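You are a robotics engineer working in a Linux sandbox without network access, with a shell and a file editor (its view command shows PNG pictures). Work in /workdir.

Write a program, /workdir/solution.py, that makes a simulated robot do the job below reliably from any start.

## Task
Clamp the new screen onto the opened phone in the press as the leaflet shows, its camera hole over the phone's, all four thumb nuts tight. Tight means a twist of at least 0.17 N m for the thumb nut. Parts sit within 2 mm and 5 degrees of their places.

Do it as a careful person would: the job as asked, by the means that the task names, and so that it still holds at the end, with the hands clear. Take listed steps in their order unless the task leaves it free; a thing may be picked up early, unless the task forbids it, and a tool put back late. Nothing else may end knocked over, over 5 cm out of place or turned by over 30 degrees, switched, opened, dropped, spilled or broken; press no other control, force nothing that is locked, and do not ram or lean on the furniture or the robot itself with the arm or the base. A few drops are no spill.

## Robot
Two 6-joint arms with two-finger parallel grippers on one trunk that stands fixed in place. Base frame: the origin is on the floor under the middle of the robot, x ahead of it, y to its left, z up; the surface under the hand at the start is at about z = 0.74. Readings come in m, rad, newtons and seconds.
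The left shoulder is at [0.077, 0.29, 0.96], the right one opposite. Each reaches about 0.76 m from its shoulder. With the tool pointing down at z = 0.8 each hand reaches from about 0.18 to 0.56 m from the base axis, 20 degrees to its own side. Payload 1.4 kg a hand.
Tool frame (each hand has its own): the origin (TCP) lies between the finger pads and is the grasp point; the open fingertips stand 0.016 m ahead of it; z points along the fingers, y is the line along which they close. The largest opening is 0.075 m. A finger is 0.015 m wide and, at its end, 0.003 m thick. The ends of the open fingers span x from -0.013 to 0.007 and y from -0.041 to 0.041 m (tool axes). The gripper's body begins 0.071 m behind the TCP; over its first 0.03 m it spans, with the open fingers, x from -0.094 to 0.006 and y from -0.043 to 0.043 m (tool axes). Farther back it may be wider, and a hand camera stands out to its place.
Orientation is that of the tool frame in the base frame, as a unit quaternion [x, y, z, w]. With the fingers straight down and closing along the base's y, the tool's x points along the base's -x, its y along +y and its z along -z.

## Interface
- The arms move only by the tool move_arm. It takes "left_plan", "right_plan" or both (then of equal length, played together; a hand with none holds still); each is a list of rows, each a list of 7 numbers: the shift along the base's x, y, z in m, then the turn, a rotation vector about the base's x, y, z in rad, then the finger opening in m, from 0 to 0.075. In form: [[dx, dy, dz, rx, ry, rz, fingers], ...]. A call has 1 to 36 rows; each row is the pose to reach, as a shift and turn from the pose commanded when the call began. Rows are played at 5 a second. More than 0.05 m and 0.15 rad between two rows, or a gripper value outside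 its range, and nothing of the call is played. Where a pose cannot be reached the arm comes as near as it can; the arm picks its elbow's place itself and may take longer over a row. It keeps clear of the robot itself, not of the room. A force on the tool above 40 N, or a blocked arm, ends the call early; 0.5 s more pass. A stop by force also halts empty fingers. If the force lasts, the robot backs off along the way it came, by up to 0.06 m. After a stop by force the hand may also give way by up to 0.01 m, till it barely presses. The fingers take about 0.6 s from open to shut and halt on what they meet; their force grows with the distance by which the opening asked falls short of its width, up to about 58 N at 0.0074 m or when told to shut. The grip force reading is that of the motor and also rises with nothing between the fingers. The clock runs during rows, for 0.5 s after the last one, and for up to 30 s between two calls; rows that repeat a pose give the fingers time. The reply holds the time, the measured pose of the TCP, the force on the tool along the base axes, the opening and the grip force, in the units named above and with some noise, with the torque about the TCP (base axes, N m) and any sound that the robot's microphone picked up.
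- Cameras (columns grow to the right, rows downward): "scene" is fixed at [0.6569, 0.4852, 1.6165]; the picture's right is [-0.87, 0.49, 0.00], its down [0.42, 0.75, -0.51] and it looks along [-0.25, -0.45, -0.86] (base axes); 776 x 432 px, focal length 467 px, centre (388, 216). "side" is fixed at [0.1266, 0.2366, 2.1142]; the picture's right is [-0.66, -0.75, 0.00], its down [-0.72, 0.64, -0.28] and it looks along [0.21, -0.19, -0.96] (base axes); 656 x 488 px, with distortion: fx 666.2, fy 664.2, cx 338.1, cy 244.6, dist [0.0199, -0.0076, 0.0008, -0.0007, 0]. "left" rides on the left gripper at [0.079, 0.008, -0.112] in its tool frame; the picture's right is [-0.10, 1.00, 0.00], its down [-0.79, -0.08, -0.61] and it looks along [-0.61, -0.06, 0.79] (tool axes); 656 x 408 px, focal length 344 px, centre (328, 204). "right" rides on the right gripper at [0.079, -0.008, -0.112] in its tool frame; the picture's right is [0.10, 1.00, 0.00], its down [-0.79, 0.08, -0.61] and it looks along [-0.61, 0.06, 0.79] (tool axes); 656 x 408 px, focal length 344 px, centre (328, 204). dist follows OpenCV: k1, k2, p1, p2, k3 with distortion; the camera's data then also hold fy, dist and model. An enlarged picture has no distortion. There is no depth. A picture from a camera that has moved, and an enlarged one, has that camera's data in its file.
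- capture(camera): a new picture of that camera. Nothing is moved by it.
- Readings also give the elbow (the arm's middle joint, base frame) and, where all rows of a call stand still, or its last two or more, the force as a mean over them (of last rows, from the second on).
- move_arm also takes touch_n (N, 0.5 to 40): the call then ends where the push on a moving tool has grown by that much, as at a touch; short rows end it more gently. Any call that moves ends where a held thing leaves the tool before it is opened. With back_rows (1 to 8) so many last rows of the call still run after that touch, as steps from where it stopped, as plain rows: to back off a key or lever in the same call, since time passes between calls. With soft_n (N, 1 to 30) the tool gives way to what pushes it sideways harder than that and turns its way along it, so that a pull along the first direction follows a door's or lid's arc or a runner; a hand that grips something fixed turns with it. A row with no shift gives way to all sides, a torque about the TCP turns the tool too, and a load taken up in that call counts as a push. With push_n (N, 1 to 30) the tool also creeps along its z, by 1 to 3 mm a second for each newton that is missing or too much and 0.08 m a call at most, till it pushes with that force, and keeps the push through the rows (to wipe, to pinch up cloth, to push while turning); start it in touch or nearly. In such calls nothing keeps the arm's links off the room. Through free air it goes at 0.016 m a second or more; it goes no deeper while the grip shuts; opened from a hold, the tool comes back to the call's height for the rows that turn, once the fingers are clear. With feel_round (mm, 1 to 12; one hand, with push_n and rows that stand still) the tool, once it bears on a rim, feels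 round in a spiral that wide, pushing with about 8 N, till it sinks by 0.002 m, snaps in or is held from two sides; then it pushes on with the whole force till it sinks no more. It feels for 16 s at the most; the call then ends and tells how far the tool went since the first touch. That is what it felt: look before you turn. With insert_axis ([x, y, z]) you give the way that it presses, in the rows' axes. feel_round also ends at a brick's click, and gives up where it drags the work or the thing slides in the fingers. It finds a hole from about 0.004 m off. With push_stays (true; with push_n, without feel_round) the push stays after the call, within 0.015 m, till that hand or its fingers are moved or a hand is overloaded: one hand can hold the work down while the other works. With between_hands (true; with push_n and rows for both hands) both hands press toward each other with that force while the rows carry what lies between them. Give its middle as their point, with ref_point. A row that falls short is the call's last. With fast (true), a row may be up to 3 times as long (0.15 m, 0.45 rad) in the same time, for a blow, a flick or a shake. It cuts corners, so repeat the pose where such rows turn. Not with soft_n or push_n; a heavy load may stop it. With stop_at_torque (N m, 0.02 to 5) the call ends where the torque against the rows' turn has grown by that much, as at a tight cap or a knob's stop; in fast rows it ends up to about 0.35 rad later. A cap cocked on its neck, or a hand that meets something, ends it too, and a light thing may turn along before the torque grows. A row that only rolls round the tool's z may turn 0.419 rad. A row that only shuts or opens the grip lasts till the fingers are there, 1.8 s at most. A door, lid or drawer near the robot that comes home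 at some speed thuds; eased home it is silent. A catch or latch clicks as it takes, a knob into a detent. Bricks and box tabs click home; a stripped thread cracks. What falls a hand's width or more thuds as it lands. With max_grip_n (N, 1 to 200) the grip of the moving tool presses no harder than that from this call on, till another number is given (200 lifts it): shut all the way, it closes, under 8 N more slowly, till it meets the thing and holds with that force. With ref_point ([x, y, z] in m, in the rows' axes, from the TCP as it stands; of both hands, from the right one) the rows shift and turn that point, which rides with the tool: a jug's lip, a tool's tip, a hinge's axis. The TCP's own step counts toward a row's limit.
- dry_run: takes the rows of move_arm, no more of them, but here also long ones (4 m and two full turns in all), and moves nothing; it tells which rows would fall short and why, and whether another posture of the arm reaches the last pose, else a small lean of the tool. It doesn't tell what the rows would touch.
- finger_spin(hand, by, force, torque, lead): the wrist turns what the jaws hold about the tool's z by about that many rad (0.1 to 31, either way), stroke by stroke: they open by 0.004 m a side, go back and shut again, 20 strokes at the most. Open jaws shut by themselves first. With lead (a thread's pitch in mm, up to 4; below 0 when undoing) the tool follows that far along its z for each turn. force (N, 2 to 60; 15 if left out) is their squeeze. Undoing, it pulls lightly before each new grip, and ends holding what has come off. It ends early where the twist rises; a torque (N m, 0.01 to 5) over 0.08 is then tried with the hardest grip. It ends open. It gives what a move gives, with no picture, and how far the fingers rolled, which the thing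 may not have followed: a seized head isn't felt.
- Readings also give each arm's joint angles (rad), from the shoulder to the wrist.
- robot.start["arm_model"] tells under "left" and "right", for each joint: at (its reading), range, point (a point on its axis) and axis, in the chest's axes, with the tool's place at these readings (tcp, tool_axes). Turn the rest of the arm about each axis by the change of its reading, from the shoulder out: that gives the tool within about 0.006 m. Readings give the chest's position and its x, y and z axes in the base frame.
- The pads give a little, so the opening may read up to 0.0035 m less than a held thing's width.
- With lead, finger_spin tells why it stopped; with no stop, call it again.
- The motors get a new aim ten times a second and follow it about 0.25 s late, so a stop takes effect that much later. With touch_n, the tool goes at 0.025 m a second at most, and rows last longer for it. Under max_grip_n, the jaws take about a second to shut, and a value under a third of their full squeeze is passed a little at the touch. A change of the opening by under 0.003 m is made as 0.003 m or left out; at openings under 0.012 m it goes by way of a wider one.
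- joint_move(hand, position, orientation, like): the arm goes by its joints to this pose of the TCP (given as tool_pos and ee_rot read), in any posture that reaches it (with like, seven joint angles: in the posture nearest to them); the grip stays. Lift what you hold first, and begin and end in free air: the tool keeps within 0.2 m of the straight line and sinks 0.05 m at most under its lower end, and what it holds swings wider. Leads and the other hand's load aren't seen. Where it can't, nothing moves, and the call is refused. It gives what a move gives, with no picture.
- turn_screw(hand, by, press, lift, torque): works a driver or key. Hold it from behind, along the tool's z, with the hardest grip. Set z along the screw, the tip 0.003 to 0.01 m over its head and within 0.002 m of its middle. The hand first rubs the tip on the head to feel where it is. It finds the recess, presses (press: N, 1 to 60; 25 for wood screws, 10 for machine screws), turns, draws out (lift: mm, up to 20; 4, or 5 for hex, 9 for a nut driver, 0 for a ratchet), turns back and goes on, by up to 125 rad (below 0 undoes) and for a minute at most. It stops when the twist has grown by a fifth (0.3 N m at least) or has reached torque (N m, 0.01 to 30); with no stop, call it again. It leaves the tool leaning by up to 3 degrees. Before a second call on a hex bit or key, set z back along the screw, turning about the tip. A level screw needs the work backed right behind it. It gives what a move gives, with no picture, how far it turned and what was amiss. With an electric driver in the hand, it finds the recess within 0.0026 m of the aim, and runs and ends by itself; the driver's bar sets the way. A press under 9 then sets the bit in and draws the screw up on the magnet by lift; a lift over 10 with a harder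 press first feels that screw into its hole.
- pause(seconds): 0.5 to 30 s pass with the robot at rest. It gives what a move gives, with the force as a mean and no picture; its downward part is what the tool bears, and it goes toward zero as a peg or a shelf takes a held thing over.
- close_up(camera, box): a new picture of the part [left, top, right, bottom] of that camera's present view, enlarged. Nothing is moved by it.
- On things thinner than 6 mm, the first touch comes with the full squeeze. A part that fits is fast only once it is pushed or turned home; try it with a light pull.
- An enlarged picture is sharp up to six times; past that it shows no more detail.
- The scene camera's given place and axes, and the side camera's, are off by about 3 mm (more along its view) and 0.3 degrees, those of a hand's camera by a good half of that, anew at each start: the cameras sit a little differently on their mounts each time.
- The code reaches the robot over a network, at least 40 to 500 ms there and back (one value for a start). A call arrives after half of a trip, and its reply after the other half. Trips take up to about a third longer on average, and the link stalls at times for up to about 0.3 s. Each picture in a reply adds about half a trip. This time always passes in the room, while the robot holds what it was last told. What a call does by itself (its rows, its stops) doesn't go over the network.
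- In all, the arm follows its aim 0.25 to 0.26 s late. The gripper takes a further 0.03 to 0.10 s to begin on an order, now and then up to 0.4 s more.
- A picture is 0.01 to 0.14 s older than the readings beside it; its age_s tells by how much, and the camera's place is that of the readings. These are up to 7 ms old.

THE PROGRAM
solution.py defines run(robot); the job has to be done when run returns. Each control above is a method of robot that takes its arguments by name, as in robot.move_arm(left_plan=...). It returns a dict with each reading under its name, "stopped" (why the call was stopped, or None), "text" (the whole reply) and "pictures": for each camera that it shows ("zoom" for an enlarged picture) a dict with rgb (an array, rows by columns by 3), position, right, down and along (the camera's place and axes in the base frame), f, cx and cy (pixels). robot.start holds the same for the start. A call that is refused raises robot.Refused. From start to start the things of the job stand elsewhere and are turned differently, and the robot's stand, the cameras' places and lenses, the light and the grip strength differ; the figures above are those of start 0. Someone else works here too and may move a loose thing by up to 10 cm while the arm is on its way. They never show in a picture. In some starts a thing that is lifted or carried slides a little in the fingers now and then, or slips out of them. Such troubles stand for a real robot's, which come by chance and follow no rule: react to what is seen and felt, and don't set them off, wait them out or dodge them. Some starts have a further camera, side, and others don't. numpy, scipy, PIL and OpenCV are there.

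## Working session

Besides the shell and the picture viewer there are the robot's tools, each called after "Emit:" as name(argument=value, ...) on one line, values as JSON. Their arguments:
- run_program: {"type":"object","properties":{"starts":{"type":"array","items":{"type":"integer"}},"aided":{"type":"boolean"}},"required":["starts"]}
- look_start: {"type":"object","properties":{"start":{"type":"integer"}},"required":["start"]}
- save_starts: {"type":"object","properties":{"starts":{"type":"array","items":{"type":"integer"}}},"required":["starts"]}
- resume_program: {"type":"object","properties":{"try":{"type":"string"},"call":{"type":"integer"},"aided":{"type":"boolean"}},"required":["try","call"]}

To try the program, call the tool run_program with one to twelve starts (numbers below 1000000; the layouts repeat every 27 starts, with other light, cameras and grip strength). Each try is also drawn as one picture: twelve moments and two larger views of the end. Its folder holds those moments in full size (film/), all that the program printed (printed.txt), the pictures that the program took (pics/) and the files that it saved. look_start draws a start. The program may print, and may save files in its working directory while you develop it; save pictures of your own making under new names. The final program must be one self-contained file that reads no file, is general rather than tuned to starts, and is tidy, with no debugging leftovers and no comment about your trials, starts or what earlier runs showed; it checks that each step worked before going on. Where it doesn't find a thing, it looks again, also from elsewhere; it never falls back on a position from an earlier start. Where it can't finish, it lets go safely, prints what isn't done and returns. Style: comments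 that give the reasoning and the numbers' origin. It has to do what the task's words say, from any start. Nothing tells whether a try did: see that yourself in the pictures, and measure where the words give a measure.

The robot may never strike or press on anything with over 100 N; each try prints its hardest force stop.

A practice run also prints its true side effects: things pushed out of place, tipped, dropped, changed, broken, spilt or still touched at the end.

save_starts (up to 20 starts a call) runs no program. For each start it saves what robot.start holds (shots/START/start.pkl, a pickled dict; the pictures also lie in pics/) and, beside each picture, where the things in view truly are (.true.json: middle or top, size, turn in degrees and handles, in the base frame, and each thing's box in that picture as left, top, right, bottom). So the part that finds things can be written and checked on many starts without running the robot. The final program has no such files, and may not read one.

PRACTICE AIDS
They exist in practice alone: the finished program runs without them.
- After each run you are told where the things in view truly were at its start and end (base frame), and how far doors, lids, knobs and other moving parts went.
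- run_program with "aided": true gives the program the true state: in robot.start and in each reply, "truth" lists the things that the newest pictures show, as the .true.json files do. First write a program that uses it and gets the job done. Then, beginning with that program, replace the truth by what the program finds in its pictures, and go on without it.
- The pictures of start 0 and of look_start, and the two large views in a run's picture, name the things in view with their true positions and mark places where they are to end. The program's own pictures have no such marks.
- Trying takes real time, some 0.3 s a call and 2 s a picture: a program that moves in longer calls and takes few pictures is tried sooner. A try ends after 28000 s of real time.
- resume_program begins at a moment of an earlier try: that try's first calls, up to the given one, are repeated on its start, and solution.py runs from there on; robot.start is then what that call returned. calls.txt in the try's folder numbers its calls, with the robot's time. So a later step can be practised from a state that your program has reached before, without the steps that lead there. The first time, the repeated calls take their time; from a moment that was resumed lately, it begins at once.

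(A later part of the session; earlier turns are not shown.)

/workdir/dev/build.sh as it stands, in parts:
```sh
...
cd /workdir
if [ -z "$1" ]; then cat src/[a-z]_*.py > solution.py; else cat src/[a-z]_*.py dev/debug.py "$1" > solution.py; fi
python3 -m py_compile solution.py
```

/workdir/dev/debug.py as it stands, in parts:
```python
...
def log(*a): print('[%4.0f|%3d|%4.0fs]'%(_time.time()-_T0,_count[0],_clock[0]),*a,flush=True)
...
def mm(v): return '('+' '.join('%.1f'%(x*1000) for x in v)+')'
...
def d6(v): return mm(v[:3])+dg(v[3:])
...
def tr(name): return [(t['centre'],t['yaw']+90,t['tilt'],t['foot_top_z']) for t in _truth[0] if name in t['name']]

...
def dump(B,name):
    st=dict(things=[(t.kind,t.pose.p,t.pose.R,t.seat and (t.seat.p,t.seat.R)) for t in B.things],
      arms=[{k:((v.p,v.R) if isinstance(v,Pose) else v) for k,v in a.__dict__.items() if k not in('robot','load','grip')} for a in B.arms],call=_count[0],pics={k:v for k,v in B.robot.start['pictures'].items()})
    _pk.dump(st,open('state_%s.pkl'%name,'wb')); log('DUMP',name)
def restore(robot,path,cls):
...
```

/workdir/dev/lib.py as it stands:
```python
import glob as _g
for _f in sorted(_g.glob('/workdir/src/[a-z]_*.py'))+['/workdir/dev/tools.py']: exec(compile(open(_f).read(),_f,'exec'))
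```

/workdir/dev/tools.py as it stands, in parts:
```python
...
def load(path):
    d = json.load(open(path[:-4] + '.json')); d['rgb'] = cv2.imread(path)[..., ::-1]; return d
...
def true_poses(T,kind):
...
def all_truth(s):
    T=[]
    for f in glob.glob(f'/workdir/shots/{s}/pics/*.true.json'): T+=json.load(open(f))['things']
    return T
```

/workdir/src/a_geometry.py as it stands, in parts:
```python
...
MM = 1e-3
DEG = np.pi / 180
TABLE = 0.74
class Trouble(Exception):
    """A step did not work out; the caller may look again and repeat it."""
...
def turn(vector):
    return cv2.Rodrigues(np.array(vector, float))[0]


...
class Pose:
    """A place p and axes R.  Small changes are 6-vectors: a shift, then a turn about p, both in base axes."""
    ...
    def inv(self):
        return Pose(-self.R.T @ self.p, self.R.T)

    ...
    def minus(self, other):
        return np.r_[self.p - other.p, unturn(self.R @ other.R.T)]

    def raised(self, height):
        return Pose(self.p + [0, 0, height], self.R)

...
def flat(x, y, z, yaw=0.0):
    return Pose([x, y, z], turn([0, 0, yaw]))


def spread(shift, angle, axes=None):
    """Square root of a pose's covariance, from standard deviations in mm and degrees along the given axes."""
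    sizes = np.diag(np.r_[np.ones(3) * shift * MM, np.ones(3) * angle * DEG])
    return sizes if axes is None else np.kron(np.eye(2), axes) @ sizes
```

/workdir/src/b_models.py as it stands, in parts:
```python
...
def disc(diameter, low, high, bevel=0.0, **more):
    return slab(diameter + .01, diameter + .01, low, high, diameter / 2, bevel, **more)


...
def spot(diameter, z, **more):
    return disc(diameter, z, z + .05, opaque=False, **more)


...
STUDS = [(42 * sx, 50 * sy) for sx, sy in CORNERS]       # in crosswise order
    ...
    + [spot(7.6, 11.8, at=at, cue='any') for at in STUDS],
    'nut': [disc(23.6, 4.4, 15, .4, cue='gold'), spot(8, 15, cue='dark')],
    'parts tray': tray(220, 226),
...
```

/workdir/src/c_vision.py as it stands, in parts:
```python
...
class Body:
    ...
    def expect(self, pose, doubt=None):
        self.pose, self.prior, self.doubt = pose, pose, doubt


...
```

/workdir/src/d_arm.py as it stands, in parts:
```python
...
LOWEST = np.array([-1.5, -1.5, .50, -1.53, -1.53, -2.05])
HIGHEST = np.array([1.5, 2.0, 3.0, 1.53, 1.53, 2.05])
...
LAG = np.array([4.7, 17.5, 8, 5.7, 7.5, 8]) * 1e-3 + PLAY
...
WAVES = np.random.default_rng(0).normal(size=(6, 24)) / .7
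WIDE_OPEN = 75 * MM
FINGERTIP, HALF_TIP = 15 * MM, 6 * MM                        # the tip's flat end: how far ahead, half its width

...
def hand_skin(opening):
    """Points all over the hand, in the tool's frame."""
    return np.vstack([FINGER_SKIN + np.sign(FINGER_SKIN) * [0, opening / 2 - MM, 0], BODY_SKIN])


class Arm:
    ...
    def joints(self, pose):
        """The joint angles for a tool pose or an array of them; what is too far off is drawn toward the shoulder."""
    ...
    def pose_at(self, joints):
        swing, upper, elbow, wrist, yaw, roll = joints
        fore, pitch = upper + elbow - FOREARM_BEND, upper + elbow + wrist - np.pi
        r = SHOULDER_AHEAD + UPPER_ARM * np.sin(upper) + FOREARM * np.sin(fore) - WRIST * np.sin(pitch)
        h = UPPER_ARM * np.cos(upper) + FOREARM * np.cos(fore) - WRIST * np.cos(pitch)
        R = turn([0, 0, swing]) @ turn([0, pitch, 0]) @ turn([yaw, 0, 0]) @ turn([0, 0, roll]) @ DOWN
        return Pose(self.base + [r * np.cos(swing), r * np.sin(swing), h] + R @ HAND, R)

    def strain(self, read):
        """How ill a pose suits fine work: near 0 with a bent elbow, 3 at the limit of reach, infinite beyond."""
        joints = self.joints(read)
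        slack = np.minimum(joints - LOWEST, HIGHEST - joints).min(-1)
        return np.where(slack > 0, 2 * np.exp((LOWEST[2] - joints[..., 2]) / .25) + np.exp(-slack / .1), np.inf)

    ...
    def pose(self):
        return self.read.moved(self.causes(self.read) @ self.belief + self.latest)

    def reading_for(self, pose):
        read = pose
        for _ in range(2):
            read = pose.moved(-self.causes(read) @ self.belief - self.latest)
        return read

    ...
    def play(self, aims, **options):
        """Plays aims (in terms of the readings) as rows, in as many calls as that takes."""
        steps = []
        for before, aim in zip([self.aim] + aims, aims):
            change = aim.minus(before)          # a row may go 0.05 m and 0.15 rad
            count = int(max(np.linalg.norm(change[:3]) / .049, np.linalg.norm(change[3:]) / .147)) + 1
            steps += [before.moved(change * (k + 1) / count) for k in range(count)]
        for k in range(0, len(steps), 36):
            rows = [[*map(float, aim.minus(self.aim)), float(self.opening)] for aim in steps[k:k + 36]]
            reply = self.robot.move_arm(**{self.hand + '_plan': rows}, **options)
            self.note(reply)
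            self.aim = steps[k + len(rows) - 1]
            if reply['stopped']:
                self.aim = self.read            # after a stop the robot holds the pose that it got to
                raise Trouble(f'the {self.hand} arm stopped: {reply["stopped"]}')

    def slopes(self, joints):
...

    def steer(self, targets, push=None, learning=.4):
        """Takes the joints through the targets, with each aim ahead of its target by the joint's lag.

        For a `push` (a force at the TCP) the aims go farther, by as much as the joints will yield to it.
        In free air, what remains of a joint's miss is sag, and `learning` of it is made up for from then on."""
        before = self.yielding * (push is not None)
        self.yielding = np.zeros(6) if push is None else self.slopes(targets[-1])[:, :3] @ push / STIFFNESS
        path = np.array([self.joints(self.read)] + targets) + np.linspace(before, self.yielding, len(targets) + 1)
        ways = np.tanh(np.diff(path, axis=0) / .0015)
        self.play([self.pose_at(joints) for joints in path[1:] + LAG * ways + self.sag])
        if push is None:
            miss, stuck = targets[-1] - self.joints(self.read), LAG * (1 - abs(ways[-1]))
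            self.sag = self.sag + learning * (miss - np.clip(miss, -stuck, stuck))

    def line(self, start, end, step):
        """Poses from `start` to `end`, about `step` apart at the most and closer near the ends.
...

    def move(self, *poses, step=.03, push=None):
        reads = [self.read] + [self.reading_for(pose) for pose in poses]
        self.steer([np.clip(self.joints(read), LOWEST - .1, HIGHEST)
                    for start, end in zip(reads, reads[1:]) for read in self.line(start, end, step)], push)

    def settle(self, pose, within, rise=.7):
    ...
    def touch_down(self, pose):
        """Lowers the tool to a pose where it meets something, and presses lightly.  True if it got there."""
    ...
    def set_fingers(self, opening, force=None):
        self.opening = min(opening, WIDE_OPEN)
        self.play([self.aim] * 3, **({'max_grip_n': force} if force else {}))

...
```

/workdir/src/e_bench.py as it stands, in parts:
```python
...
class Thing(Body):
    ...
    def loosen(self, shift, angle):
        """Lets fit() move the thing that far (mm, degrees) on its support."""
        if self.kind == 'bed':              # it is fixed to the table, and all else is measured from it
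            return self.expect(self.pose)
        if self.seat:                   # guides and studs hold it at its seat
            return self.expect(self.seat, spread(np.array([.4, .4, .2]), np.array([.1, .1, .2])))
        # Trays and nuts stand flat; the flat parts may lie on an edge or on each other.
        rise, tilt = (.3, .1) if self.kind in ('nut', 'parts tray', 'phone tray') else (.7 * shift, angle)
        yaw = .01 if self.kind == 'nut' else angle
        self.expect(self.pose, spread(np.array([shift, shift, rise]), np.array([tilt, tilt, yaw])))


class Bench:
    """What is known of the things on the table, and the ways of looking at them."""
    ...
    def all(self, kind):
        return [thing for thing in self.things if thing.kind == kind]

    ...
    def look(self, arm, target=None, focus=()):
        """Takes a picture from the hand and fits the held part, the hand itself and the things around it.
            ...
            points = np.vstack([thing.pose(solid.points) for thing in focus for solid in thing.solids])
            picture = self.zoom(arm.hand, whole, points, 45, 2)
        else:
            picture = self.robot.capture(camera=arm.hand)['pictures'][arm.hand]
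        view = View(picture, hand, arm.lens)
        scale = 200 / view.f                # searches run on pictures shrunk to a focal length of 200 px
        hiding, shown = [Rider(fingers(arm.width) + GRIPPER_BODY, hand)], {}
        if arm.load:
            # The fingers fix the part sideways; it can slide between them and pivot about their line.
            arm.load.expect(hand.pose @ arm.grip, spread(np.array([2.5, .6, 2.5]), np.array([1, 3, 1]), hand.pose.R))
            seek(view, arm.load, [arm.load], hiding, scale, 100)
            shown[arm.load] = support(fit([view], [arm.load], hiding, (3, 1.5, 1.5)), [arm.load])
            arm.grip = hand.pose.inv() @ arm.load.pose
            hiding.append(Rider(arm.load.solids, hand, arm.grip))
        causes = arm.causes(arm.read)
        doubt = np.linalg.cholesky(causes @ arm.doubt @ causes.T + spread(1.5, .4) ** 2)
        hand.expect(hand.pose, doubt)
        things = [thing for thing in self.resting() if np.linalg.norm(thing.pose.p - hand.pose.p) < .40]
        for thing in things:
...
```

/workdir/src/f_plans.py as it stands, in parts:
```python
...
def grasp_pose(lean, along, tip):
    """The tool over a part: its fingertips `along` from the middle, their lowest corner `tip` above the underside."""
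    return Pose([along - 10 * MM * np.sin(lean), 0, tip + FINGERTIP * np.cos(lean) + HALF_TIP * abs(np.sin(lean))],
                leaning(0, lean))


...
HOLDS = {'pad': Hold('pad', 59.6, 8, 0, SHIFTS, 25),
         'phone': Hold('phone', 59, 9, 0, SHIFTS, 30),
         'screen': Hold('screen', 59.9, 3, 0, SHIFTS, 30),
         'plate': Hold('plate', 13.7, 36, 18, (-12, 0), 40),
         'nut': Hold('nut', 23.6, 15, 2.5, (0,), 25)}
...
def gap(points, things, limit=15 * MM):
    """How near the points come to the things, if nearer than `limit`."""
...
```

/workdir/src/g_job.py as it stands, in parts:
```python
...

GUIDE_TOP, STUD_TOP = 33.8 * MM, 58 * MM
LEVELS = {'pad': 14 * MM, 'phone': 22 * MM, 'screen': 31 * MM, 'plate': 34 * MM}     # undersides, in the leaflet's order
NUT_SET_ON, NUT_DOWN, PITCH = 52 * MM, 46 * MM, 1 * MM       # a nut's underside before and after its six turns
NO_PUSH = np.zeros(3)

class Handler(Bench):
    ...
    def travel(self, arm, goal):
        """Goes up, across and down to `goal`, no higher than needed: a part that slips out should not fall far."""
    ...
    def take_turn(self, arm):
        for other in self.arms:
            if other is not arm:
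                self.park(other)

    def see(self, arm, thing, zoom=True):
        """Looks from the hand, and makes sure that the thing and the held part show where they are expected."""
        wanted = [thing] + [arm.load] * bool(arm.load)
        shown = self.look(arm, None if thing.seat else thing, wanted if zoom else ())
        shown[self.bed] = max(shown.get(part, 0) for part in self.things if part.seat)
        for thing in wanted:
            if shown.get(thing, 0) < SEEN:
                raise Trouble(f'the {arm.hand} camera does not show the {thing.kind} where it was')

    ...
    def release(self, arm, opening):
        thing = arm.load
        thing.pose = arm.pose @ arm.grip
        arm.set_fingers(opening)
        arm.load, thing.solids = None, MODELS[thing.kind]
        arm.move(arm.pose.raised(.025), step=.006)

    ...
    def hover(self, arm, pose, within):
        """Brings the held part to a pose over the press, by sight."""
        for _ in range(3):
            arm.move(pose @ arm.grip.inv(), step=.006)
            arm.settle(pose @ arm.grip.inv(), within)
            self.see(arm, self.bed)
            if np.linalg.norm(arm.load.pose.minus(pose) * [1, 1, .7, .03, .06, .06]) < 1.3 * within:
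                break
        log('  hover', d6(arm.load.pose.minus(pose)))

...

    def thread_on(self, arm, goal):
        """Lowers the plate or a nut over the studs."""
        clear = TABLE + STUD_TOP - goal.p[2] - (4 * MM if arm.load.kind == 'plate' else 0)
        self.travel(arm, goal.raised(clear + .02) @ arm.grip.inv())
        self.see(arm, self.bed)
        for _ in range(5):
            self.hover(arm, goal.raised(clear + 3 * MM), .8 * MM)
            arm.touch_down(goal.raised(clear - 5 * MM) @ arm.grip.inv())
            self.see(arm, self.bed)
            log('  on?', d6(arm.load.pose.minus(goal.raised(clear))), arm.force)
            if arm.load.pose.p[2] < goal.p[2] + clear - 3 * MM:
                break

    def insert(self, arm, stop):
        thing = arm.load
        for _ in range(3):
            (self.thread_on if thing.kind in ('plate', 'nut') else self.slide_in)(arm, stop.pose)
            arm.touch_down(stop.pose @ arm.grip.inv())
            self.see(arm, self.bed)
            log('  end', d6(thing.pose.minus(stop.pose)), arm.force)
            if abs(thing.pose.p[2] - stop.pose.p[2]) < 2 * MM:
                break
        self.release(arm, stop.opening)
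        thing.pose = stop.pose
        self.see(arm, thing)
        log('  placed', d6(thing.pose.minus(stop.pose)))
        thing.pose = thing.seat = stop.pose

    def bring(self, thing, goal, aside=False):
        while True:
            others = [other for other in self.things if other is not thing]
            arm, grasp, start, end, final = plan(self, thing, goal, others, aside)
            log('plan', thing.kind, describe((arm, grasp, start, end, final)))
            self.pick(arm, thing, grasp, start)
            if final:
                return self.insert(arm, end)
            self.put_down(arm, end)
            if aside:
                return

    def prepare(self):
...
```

View /workdir/dev/m.png

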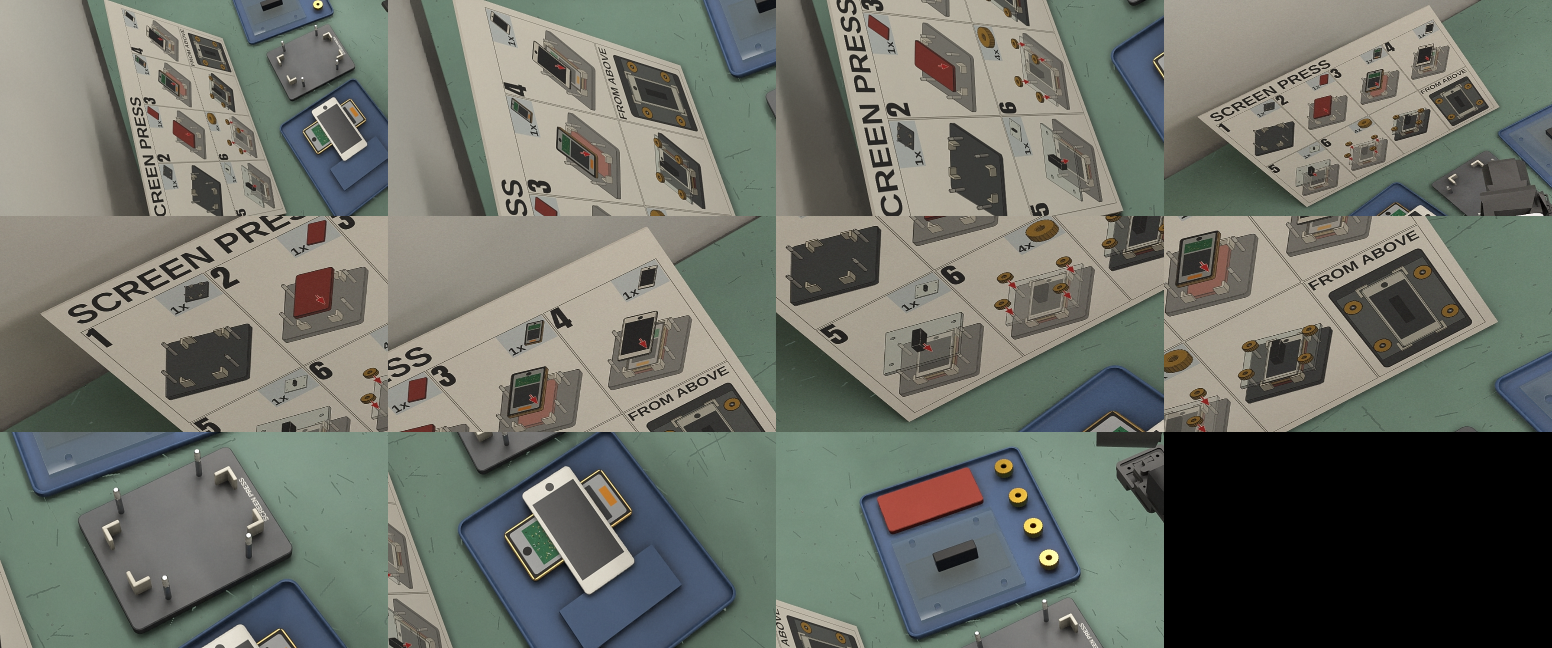

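```bash
cd /workdir; cat dev/p1.py | head -20; cat > dev/p2.py <<'EOF'
exec(open('/workdir/dev/lib.py').read())
class R: pass
seen=set()
for s in range(20):
    st=pickle.load(open(f'/workdir/shots/{s}/start.pkl','rb')); r=R(); r.start=st
    T=all_truth(s); bed=true_poses(T,'bed')[0]
    key=tuple(bed.p[:2].round(2))
    print(s,key,np.round(st['chest position'],3))
    if key in seen: continue
    seen.add(key)
    B=Bench(r)
    things=[Thing('bed',bed),Thing('plate',bed.raised(.034))]
    nuts=[Thing('nut',bed@Pose([x*MM,y*MM,.052])) for x,y in STUDS]
    for nut in nuts:
        out=[]
        for arm in B.arms:
            best=(0,)
            for lean in range(0,60,4):
                g=grasp_pose(lean*DEG,0,3.5*MM)
                hs=np.arange(-180,181,5)
                ok=[]
                for h in hs:
                    tool=flat(*nut.pose.p[:2],TABLE+.046,h*DEG)@g
                    ok.append(arm.strain(tool)<1.5 and gap(tool(hand_skin(.036)),[things[1]]+[n for n in nuts if n is not nut],4*MM)>2.5*MM)
                run=0
                for h,o in zip(hs,ok):
                    run=run+1 if o else 0
                    if (run-1)*5>best[0]: best=((run-1)*5,lean,h-(run-1)*5,h)
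            out.append(tuple(int(v) for v in best))
        print('   ',nut.pose.p[:2],out)
EOF
python3 dev/p2.py
```

```text
exec(open('/workdir/dev/lib.py').read())
import sys
class FakeRobot:
    def __init__(s,n): s.start=pickle.load(open(f'/workdir/shots/{n}/start.pkl','rb'))
def world(n):
    B=Bench(FakeRobot(n)); T=all_truth(n)
    for k in MODELS:
        for p in true_poses(T,k):
            if k=='screen': p.p[2]=(p.p[2]+p.top)/2-.0015+(.003 if p.true_tilt>2 else 0)
            B.things.append(Thing(k,p))
    B.bed=B.all('bed')[0]; return B
def describe(r):
    arm,g,a,b,final=r; t=a.pose@g
    lean=np.arccos(-g.R[2,2]); al=(g.p[0]+10*MM*g.R[0,2])*np.sign(-g.R[0,0])
    return '%s lean %2.0f along %3.0f hd %4.0f c %.1f o%2.0f -> (%.2f %.2f %4.0f) c %.1f o%2.0f'%(arm.hand[0],lean/DEG,al/MM,np.arctan2(-t.R[0,1],t.R[1,1])/DEG,a.cost,a.opening/MM,*b.pose.p[:2],b.pose.yaw/DEG,b.cost,b.opening/MM)
if __name__=='__main__':
  for n in map(int,sys.argv[1:]):
    B=world(n); print('==',n,B.bed.pose.p[:2]); stack=[B.bed]; t0=time.time()
    def bring(th,goal,aside=False):
        out=[]
0 (np.float64(0.51), np.float64(0.09)) [0.   0.   0.96]
    [0.55 0.14] [(190, 12, -115, 75), (55, 48, 15, 70)]
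    [0.47 0.04] [(235, 4, -150, 85), (155, 40, -40, 115)]
    [0.55 0.04] [(135, 36, -95, 40), (120, 52, -25, 95)]
    [0.47 0.14] [(240, 0, -140, 100), (115, 48, -10, 105)]
1 (np.float64(0.51), np.float64(-0.06)) [-0.   -0.    0.96]
    [ 0.55 -0.01] [(125, 48, -95, 30), (130, 44, -35, 95)]
    [ 0.47 -0.11] [(130, 48, -110, 20), (240, 0, -95, 145)]
    [ 0.55 -0.11] [(80, 48, -80, 0), (160, 32, -60, 100)]
    [ 0.47 -0.01] [(225, 12, -150, 75), (230, 8, -80, 150)]
2 (np.float64(0.51), np.float64(-0.06)) [-0.    0.    0.96]
3 (np.float64(0.51), np.float64(-0.06)) [-0.    0.    0.96]
4 (np.float64(0.51), np.float64(0.04)) [0.   0.   0.96]
    [0.55 0.09] [(155, 40, -100, 55), (90, 48, -5, 85)]
    [ 0.47 -0.01] [(225, 12, -150, 75), (230, 8, -80, 150)]
    [ 0.55 -0.01] [(125, 48, -95, 30), (130, 44, -35, 95)]
    [0.47 0.09] [(240, 0, -145, 95), (135, 48, -25, 110)]
5 (np.float64(0.56), np.float64(0.04)) [ 0.   -0.    0.96]
    [0.6  0.09] [(125, 48, -85, 40), (45, 48, 15, 60)]
    [ 0.52 -0.01] [(140, 40, -105, 35), (145, 32, -40, 105)]
    [ 0.6  -0.01] [(90, 48, -75, 15), (105, 52, -25, 80)]
    [0.52 0.09] [(230, 8, -140, 90), (115, 52, -15, 100)]
6 (np.float64(0.56), np.float64(-0.01)) [-0.   -0.    0.96]
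    [0.6  0.04] [(115, 52, -85, 30), (75, 48, -5, 70)]
    [ 0.52 -0.06] [(125, 48, -100, 25), (195, 12, -70, 125)]
    [ 0.6  -0.06] [(65, 48, -65, 0), (120, 52, -35, 85)]
    [0.52 0.04] [(160, 28, -110, 50), (135, 52, -30, 105)]
7 (np.float64(0.51), np.float64(-0.01)) [-0.    0.    0.96]
    [0.55 0.04] [(135, 40, -95, 40), (110, 44, -20, 90)]
    [ 0.47 -0.06] [(145, 36, -115, 30), (240, 0, -90, 150)]
    [ 0.55 -0.06] [(105, 48, -90, 15), (145, 44, -45, 100)]
    [0.47 0.04] [(235, 4, -150, 85), (155, 40, -40, 115)]
8 (np.float64(0.56), np.float64(0.09)) [-0.    0.    0.96]
    [0.6  0.14] [(135, 48, -85, 50), (5, 56, 30, 35)]
    [0.52 0.04] [(160, 28, -110, 50), (135, 52, -30, 105)]
    [0.6  0.04] [(110, 48, -80, 30), (95, 56, -15, 80)]
    [0.52 0.14] [(235, 4, -135, 100), (90, 52, 0, 90)]
9 (np.float64(0.56), np.float64(-0.01)) [0.   0.   0.96]
10 (np.float64(0.51), np.float64(-0.11)) [ 0.   -0.    0.96]
    [ 0.55 -0.06] [(110, 52, -90, 20), (145, 44, -45, 100)]
    [ 0.47 -0.16] [(105, 52, -100, 5), (240, 0, -100, 140)]
    [ 0.55 -0.16] [(35, 48, -60, -25), (225, 12, -95, 130)]
    [ 0.47 -0.06] [(145, 36, -115, 30), (240, 0, -90, 150)]
11 (np.float64(0.56), np.float64(-0.06)) [-0.    0.    0.96]
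    [ 0.6  -0.01] [(100, 52, -80, 20), (100, 48, -20, 80)]
    [ 0.52 -0.11] [(105, 52, -95, 10), (235, 8, -95, 140)]
    [ 0.6  -0.11] [(25, 52, -40, -15), (130, 48, -45, 85)]
    [ 0.52 -0.01] [(140, 40, -105, 35), (145, 32, -40, 105)]
12 (np.float64(0.56), np.float64(0.04)) [0.   0.   0.96]
13 (np.float64(0.61), np.float64(0.04)) [ 0.   -0.    0.96]
    [0.65 0.09] [(100, 52, -70, 30), (5, 56, 30, 35)]
    [ 0.57 -0.01] [(120, 52, -90, 30), (130, 56, -35, 95)]
    [ 0.65 -0.01] [(45, 48, -50, -5), (80, 56, -15, 65)]
    [0.57 0.09] [(145, 40, -95, 50), (85, 52, -5, 80)]
14 (np.float64(0.56), np.float64(-0.01)) [-0.   -0.    0.96]
15 (np.float64(0.51), np.float64(0.04)) [-0.    0.    0.96]
16 (np.float64(0.51), np.float64(-0.01)) [0.   0.   0.96]
17 (np.float64(0.56), np.float64(-0.01)) [-0.    0.    0.96]
18 (np.float64(0.56), np.float64(-0.11)) [0.   0.   0.96]
    [ 0.6  -0.06] [(90, 56, -80, 10), (115, 48, -35, 80)]
    [ 0.52 -0.16] [(80, 52, -85, -5), (235, 4, -100, 135)]
    [ 0.6  -0.16] [(0,), (140, 48, -55, 85)]
    [ 0.52 -0.06] [(125, 48, -100, 25), (195, 12, -70, 125)]
19 (np.float64(0.51), np.float64(0.04)) [0.   0.   0.96]
```

```bash
cd /workdir; python3 - <<'EOF'
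import re
def sub(path, old, new, count=1):
    s=open(path).read(); assert s.count(old)>=1, (path, old); open(path,'w').write(s.replace(old,new,count))
sub('src/b_models.py', "'nut': [disc(23.6, 4.4, 15, .4, cue='gold'), spot(8, 15, cue='dark')],",
    "'nut': [disc(23.6, 4.4, 15, .4, cue='gold'), disc(12.6, 0, 4.4, .4, cue='gold', weight=.5), spot(8, 15, cue='dark')],")
sub('src/e_bench.py', """        if self.seat:                   # guides and studs hold it at its seat
            return self.expect(self.seat, spread(np.array([.4, .4, .2]), np.array([.1, .1, .2])))
""", """        if self.seat:                       # guides and studs hold it there, but a nut goes down as it is turned
            rise = shift if self.kind == 'nut' else .2
            return self.expect(self.seat, spread(np.array([.4, .4, rise]), np.array([.1, .1, .2])))
""")
sub('src/e_bench.py', """            # The fingers fix the part sideways; it can slide between them and pivot about their line.
            arm.load.expect(hand.pose @ arm.grip, spread(np.array([2.5, .6, 2.5]), np.array([1, 3, 1]), hand.pose.R))
""", """            # The fingers fix the part sideways; it can slide between them and pivot about their line.  They hide
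            # a nut's width, which alone would tell its distance, so that stays as it was grasped.
            slide = np.array([2.5, .6, .1 if arm.load.kind == 'nut' else 2.5])
            arm.load.expect(hand.pose @ arm.grip, spread(slide, np.array([1, 3, 1]), hand.pose.R @ SIGHT))
""")
sub('src/d_arm.py', "WIDE_OPEN = 75 * MM\n", "SIGHT = turn([0, -34 * DEG, 0])                              # tool axes turned so that z runs from the camera to the TCP\nWIDE_OPEN = 75 * MM\n")
sub('src/d_arm.py', '''        """Plays aims (in terms of the readings) as rows, in as many calls as that takes."""''',
 '''        """Plays aims (in terms of the readings) as rows, in as many calls as that takes.

        Returns False where the torque asked for in the options has ended it."""''')
sub('src/d_arm.py', """                raise Trouble(f'the {self.hand} arm stopped: {reply["stopped"]}')
""", """                if 'stop_at_torque' in options and 'torque' in reply['stopped']:
                    return False
                raise Trouble(f'the {self.hand} arm stopped: {reply["stopped"]}')
        return True
""")
sub('src/d_arm.py', "def steer(self, targets, push=None, learning=.4):", "def steer(self, targets, push=None, learning=.4, **options):")
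sub('src/d_arm.py', "        self.play([self.pose_at(joints) for joints in path[1:] + LAG * ways + self.sag])\n",
 "        whole = self.play([self.pose_at(joints) for joints in path[1:] + LAG * ways + self.sag], **options)\n")
sub('src/d_arm.py', "            self.sag = self.sag + learning * (miss - np.clip(miss, -stuck, stuck))\n",
 "            self.sag = self.sag + learning * (miss - np.clip(miss, -stuck, stuck))\n        return whole\n")
sub('src/d_arm.py', """    def move(self, *poses, step=.03, push=None):
        reads = [self.read] + [self.reading_for(pose) for pose in poses]
        self.steer([np.clip(self.joints(read), LOWEST - .1, HIGHEST)
                    for start, end in zip(reads, reads[1:]) for read in self.line(start, end, step)], push)
""", """    def move(self, *poses, step=.03, push=None, **options):
        reads = [self.read] + [self.reading_for(pose) for pose in poses]
        return self.steer([np.clip(self.joints(read), LOWEST - .1, HIGHEST) for start, end in zip(reads, reads[1:])
                           for read in self.line(start, end, step)], push, **options)
""")
open('src/f_plans.py','a').write('''

STROKE_OPENING = 37 * MM                    # between two strokes the fingers clear a nut by 6.5 mm a side
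HEADINGS = np.arange(176, -177, -8) * DEG   # clockwise, as seen from above


def plan_strokes(bench, nut):
    """The arm, grasp and headings for the longest stroke that turns a nut on its stud, of 160 degrees at the most."""
    others, points, strokes = [other for other in bench.things if other is not nut], hand_skin(STROKE_OPENING), []
    for arm in bench.arms:
        for lean in range(0, 50, 4):
            grasp, run = grasp_pose(lean * DEG, 0, 3.5 * MM), []
            for heading in HEADINGS:
                tool = flat(*nut.seat.p[:2], TABLE + NUT_DOWN, heading) @ grasp
                strain = arm.strain(arm.reading_for(tool))
                if strain < 1.5 and gap(tool(points), others, 3 * MM) > 2.5 * MM:
                    run = run[-20:] + [(heading, strain)]
                    headings, strains = np.array(run).T
                    strokes.append((len(run) - 2 * (lean / 36) ** 4 - strains.max(), arm, grasp, headings))
                else:
                    run = []
    if not any(len(headings) > 3 for *_, headings in strokes):
        raise Trouble('no arm can turn a nut')
    return max(strokes, key=lambda stroke: stroke[0])[1:]
''')
sub('src/g_job.py', """GUIDE_TOP, STUD_TOP = 33.8 * MM, 58 * MM
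LEVELS = {'pad': 14 * MM, 'phone': 22 * MM, 'screen': 31 * MM, 'plate': 34 * MM}     # undersides, in the leaflet's order
NUT_SET_ON, NUT_DOWN, PITCH = 52 * MM, 46 * MM, 1 * MM       # a nut's underside before and after its six turns
""", "")
open('src/b_models.py','a').write('''# Heights over the table.
GUIDE_TOP, STUD_TOP = 33.8 * MM, 58 * MM
LEVELS = {'pad': 14 * MM, 'phone': 22 * MM, 'screen': 31 * MM, 'plate': 34 * MM}     # undersides, in the leaflet's order
NUT_SET_ON, NUT_DOWN, PITCH = 52 * MM, 46 * MM, 1 * MM       # a nut's underside before and after its six turns
''')
s=open('src/g_job.py').read()
a=s.index('    def thread_on'); b=s.index('    def bring')
s=s[:a]+'''    def thread_on(self, arm, goal):
        """Sets the plate or a nut on the studs, and returns where it seems to belong.

        The hand's camera looks nearly level, and may misjudge the studs' distance by 4 mm.  So the part is rubbed
        lightly to and fro on their tops, along the line of sight, till it sinks."""
        part = arm.load
        top = goal.raised(TABLE + STUD_TOP - goal.p[2] - (4 * MM if part.kind == 'plate' else 0))
        self.travel(arm, top.raised(.02) @ arm.grip.inv())
        self.see(arm, self.bed)
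        self.hover(arm, top.raised(3 * MM), .8 * MM)
        sight = (top.p - (arm.pose @ arm.lens).p) * [1, 1, 0]
        for along in (0, 2, 4, 6, 3, 0, -2, -4, -1, 2, 5):
            pose = Pose(top.p + along * MM * sight / np.linalg.norm(sight), top.R)
            arm.move(pose.raised(-1.5 * MM) @ arm.grip.inv(), step=.0015, push=np.array([0, 0, -.7]))
            if along in (6, -4):
                self.see(arm, self.bed)
            log('  rub', along, d6((arm.pose @ arm.grip).minus(top)), arm.force)
            if (arm.pose @ arm.grip).p[2] < top.p[2] - 2.7 * MM:
                break
        return Pose([*(arm.pose @ arm.grip).p[:2], goal.p[2]], goal.R)

    def insert(self, arm, stop):
        thing = arm.load
        for _ in range(3):
            way = self.thread_on if thing.kind in ('plate', 'nut') else self.slide_in
            arm.touch_down(way(arm, stop.pose) @ arm.grip.inv())
            self.see(arm, self.bed)
            log('  end', d6(thing.pose.minus(stop.pose)), arm.force, tr(thing.kind)[:4])
            if abs(thing.pose.p[2] - stop.pose.p[2]) < 2 * MM:
                break
        self.release(arm, stop.opening)
        thing.pose = thing.seat = stop.pose
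        self.see(arm, thing)
        log('  placed', d6(thing.pose.minus(stop.pose)))

    def screw(self, nut, turns, force, twist):
        """Turns a nut down by so many turns, stroke by stroke.  True if `twist` (N m) ended two strokes early on."""
        arm, grasp, headings = plan_strokes(self, nut)
        log('strokes', arm.hand, 'lean %.0f' % (np.arccos(-grasp.R[2, 2]) / DEG), headings[[0, -1]] / DEG)

        def tool(heading):
            return flat(*nut.seat.p, heading) @ grasp

        def gauge():
            self.see(arm, nut)
            nut.seat = flat(*nut.seat.p[:2], np.clip(nut.pose.p[2], TABLE + NUT_DOWN, TABLE + NUT_SET_ON))
            log('  gauge', mm(nut.pose.p - nut.seat.p * [1, 1, 0] - [0, 0, TABLE]))

        self.take_turn(arm)
        arm.opening = STROKE_OPENING
        for heading in headings[-1], np.median(headings), headings[0]:      # the readings' error changes on the way
            self.travel(arm, tool(heading).raised(.03))
            gauge()
        done, stops = 0, 0
        for count in range(200):
            arm.move(tool(headings[0]), step=.006)
            if count % 5 == 0:
                gauge()
                arm.move(tool(headings[0]), step=.006)
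            before = arm.pose.minus(tool(headings[0]))
            arm.set_fingers(0, force)
            if not -4.5 * MM < arm.width - HOLDS['nut'].width < 1.5 * MM:
                raise Trouble('the fingers did not close on a nut')
            closed = arm.pose.minus(tool(headings[0]))
            whole = arm.move(*map(tool, headings[1:]), step=.05, push=NO_PUSH, stop_at_torque=twist)
            reached = (arm.pose @ grasp.inv()).yaw
            stroke = (headings[0] - reached + .5) % (2 * np.pi) - .5
            log('  stroke %.0f' % (stroke / DEG), whole, d6(before), mm(closed[:3]), 'end', d6(arm.pose.minus(tool(reached))), mm([arm.width]), arm.force, arm.torque * 100, nut_yaw(nut))
            done += stroke / (2 * np.pi)
            nut.seat = nut.seat.raised(max(-PITCH * stroke / (2 * np.pi), TABLE + NUT_DOWN - nut.seat.p[2]))
            stops = 0 if whole else stops + 1
            arm.set_fingers(STROKE_OPENING)
            log('    open', d6(arm.pose.minus(tool(reached))))
            if stops == 2 or done > turns:
                break
            arm.move(*map(tool, headings[headings > reached - .01][::-1]), step=.05)
        arm.move(arm.pose.raised(.025), step=.006)
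        gauge()
        return stops == 2

'''+s[b:]
s=s.replace("""            self.see(arm, self.bed)

    def thread_on""","""            self.see(arm, self.bed)
        return goal

    def thread_on""")
s=s.replace("shown = self.look(arm, None if thing.seat else thing, wanted if zoom else ())","shown = self.look(arm, thing if thing.kind == 'nut' or not thing.seat else None, wanted if zoom else ())")
open('src/g_job.py','w').write(s)
open('dev/debug.py','a').write('''def nut_yaw(nut):
    c=[t for t in _truth[0] if 'nut' in t['name']]
    if not c: return ''
    t=min(c,key=lambda t:np.linalg.norm(np.array(t['centre'][:2])-nut.pose.p[:2])); return 'T %s %s'%(t['yaw'],t['foot_top_z'][0])
''')
EOF
cat > dev/x8.py <<'EOF'
def run(robot):
    B=restore(robot,'/workdir/runs/030_start5/state_plate.pkl',Handler); LOOKLOG[0]=False
    try:
        for nut,at in zip(B.all('nut'),STUDS): B.bring(nut,B.bed.pose@Pose([at[0]*MM,at[1]*MM,NUT_SET_ON]))
        dump(B,'nuts')
        B.screw(B.all('nut')[0],7,15,.25)
    except Trouble as e: log('TROUBLE',e)
EOF
dev/build.sh dev/x8.py
```

```text
(no output)
```

Emit:
resume_program(try="030_start5", call=200, aided=true)

```text
start 5: the program ran to its end; ended at 727 s after 277 calls; force stops 0; side effects: none; picture: runs/032_start5/film.png
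truly, at the start (base frame, m): red press pad middle [0.564, -0.246, 0.748], turned -93.0 degrees; gold opened phone middle [0.57, 0.196, 0.748], turned -89.0 degrees; white-rimmed screen middle [0.612, 0.316, 0.752], turned -69.0 degrees; clear press plate middle [0.569, -0.139, 0.762], turned -93.0 degrees; thumb nut middle [0.468, -0.091, 0.751], turned -93.0 degrees; thumb nut middle [0.465, -0.143, 0.751], turned -93.0 degrees; thumb nut middle [0.462, -0.195, 0.751], turned -93.0 degrees; thumb nut middle [0.46, -0.247, 0.751], turned -93.0 degrees; screen press bed middle [0.56, 0.04, 0.769], turned -90.0 degrees; blue parts tray middle [0.543, -0.173, 0.745], turned -93.0 degrees; blue parts tray middle [0.569, 0.242, 0.745], turned -89.0 degrees
truly, at the end (base frame, m): red press pad middle [0.559, 0.039, 0.758], turned -90.0 degrees; gold opened phone middle [0.56, 0.04, 0.766], turned -90.0 degrees; white-rimmed screen middle [0.56, 0.039, 0.772], turned -90.0 degrees; clear press plate middle [0.559, 0.041, 0.794], turned -90.0 degrees; thumb nut middle [0.517, 0.09, 0.799], turned -77.0 degrees; thumb nut middle [0.518, -0.01, 0.799], turned -77.0 degrees; thumb nut middle [0.602, 0.09, 0.792], turned -125.0 degrees; thumb nut middle [0.602, -0.01, 0.799], turned -46.0 degrees; screen press bed middle [0.56, 0.04, 0.769], turned -90.0 degrees; blue parts tray middle [0.569, 0.242, 0.745], turned -89.0 degrees; screen press leaflet middle [0.844, -0.008, 0.873], turned -89.0 degrees; blue parts tray middle [0.543, -0.173, 0.745], turned -93.0 degrees
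) end (-0.1 0.3 -0.7)(-0.0 -0.0 0.0) (22.8) [-2.6  0.   0. ] [ 4. 10.  5.] T -173.0 0.787
[ 475|421| 607s]     open (0.6 0.2 0.7)(0.1 0.2 -0.0)
[ 481|424| 612s]   gauge (0.0 -0.2 47.6)
[ 491|427| 618s]   stroke 104 True (0.2 0.2 -0.2)(-0.1 -0.1 -0.0) (0.3 0.1 3.7) end (-0.7 -0.2 1.8)(-0.2 -0.2 0.0) (23.2) [-3.6  1.4  0.8] [-4.  7.  4.] T 84.0 0.787
[ 492|428| 620s]     open (-0.6 -0.2 2.3)(-0.3 -0.3 -0.0)
[ 508|432| 630s]   stroke 104 True (0.4 -0.6 -1.9)(0.1 -0.1 -0.4) (-0.3 -0.5 -0.2) end (-0.6 -0.2 -1.0)(0.2 -0.0 -0.0) (22.8) [0.5 0.2 0.2] [-3. 11.  1.] T -20.0 0.787
[ 509|433| 631s]     open (-0.5 0.2 -0.9)(0.0 -0.1 -0.0)
[ 522|437| 641s]   stroke 104 True (-0.8 -0.8 -0.1)(0.2 0.3 -0.0) (-1.1 -0.7 -1.1) end (-0.4 0.5 -1.5)(0.2 -0.1 -0.0) (22.8) [-3.1  0.5 -0.6] [-6. 12.  0.] T -122.0 0.787
[ 523|438| 643s]     open (0.1 0.6 0.2)(0.1 -0.2 -0.2)
[ 537|442| 653s]   stroke 104 True (0.2 -0.1 0.6)(-0.1 0.1 0.1) (0.5 -0.2 0.8) end (0.2 -0.9 -0.7)(-0.2 0.0 -0.0) (23.2) [-4.2  0.7  0.4] [3. 8. 3.] T 134.0 0.786
[ 538|443| 654s]     open (1.2 -1.2 0.3)(-0.3 -0.3 -0.1)
[ 551|447| 664s]   stroke 104 True (0.3 -0.1 0.9)(-0.1 -0.2 0.1) (-0.1 -0.1 0.6) end (-0.3 0.1 -0.5)(-0.3 0.1 -0.0) (22.8) [-3.2  1.2 -0.1] [-8. 13.  2.] T 31.0 0.786
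[ 553|448| 665s]     open (0.1 0.2 0.1)(-0.3 -0.2 -0.2)
[ 557|451| 670s]   gauge (-0.0 -0.0 46.2)
[ 566|454| 676s]   stroke 104 True (-0.4 0.7 0.5)(-0.1 0.1 -0.0) (-0.5 0.7 2.9) end (-0.4 0.9 1.6)(-0.2 -0.3 0.0) (23.6) [-3.7  0.2 -0.2] [-3.  7.  6.] T -72.0 0.786
[ 568|455| 678s]     open (-0.4 0.7 2.2)(-0.4 -0.3 -0.1)
[ 583|459| 688s]   stroke 104 True (0.5 -0.1 -0.2)(0.1 0.4 -0.1) (0.0 -0.0 -3.7) end (0.1 0.4 -4.3)(-0.2 -0.3 0.0) (22.8) [-4.   0.4 -0.4] [-5.  1.  5.] T -176.0 0.785
[ 585|460| 690s]     open (0.3 0.4 -3.9)(-0.2 -0.3 -0.0)
[ 598|464| 700s]   stroke 103 True (1.1 -0.7 0.6)(-0.0 0.1 -0.3) (0.1 0.3 0.2) end (-0.1 0.6 -0.9)(-0.0 -0.3 0.0) (23.2) [-2.5  0.4  0. ] [-6.  7.  4.] T 82.0 0.785
[ 599|465| 702s]     open (1.1 0.1 -0.9)(-0.0 -0.3 -0.7)
[ 611|469| 711s]   stroke 104 True (0.1 0.6 -0.5)(0.1 0.1 -0.1) (0.6 0.3 -0.9) end (0.4 0.0 -2.3)(-0.2 -0.1 0.0) (22.8) [-2.  -0.1 -0.8] [-1. 15.  7.] T -23.0 0.785
[ 612|470| 713s]     open (0.6 0.0 -1.9)(-0.3 -0.2 -0.0)
[ 624|474| 723s]   stroke 103 True (0.9 0.2 0.9)(-0.1 -0.2 -0.1) (0.1 0.6 0.3) end (0.2 0.4 -0.6)(-0.2 -0.4 0.0) (23.2) [-2.  -0.7 -0.5] [ 3. -5.  7.] T -125.0 0.785
[ 626|475| 725s]     open (-0.2 0.4 0.5)(-0.2 -0.2 -0.1)
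[ 628|477| 726s]   gauge (0.3 0.2 42.0)
```

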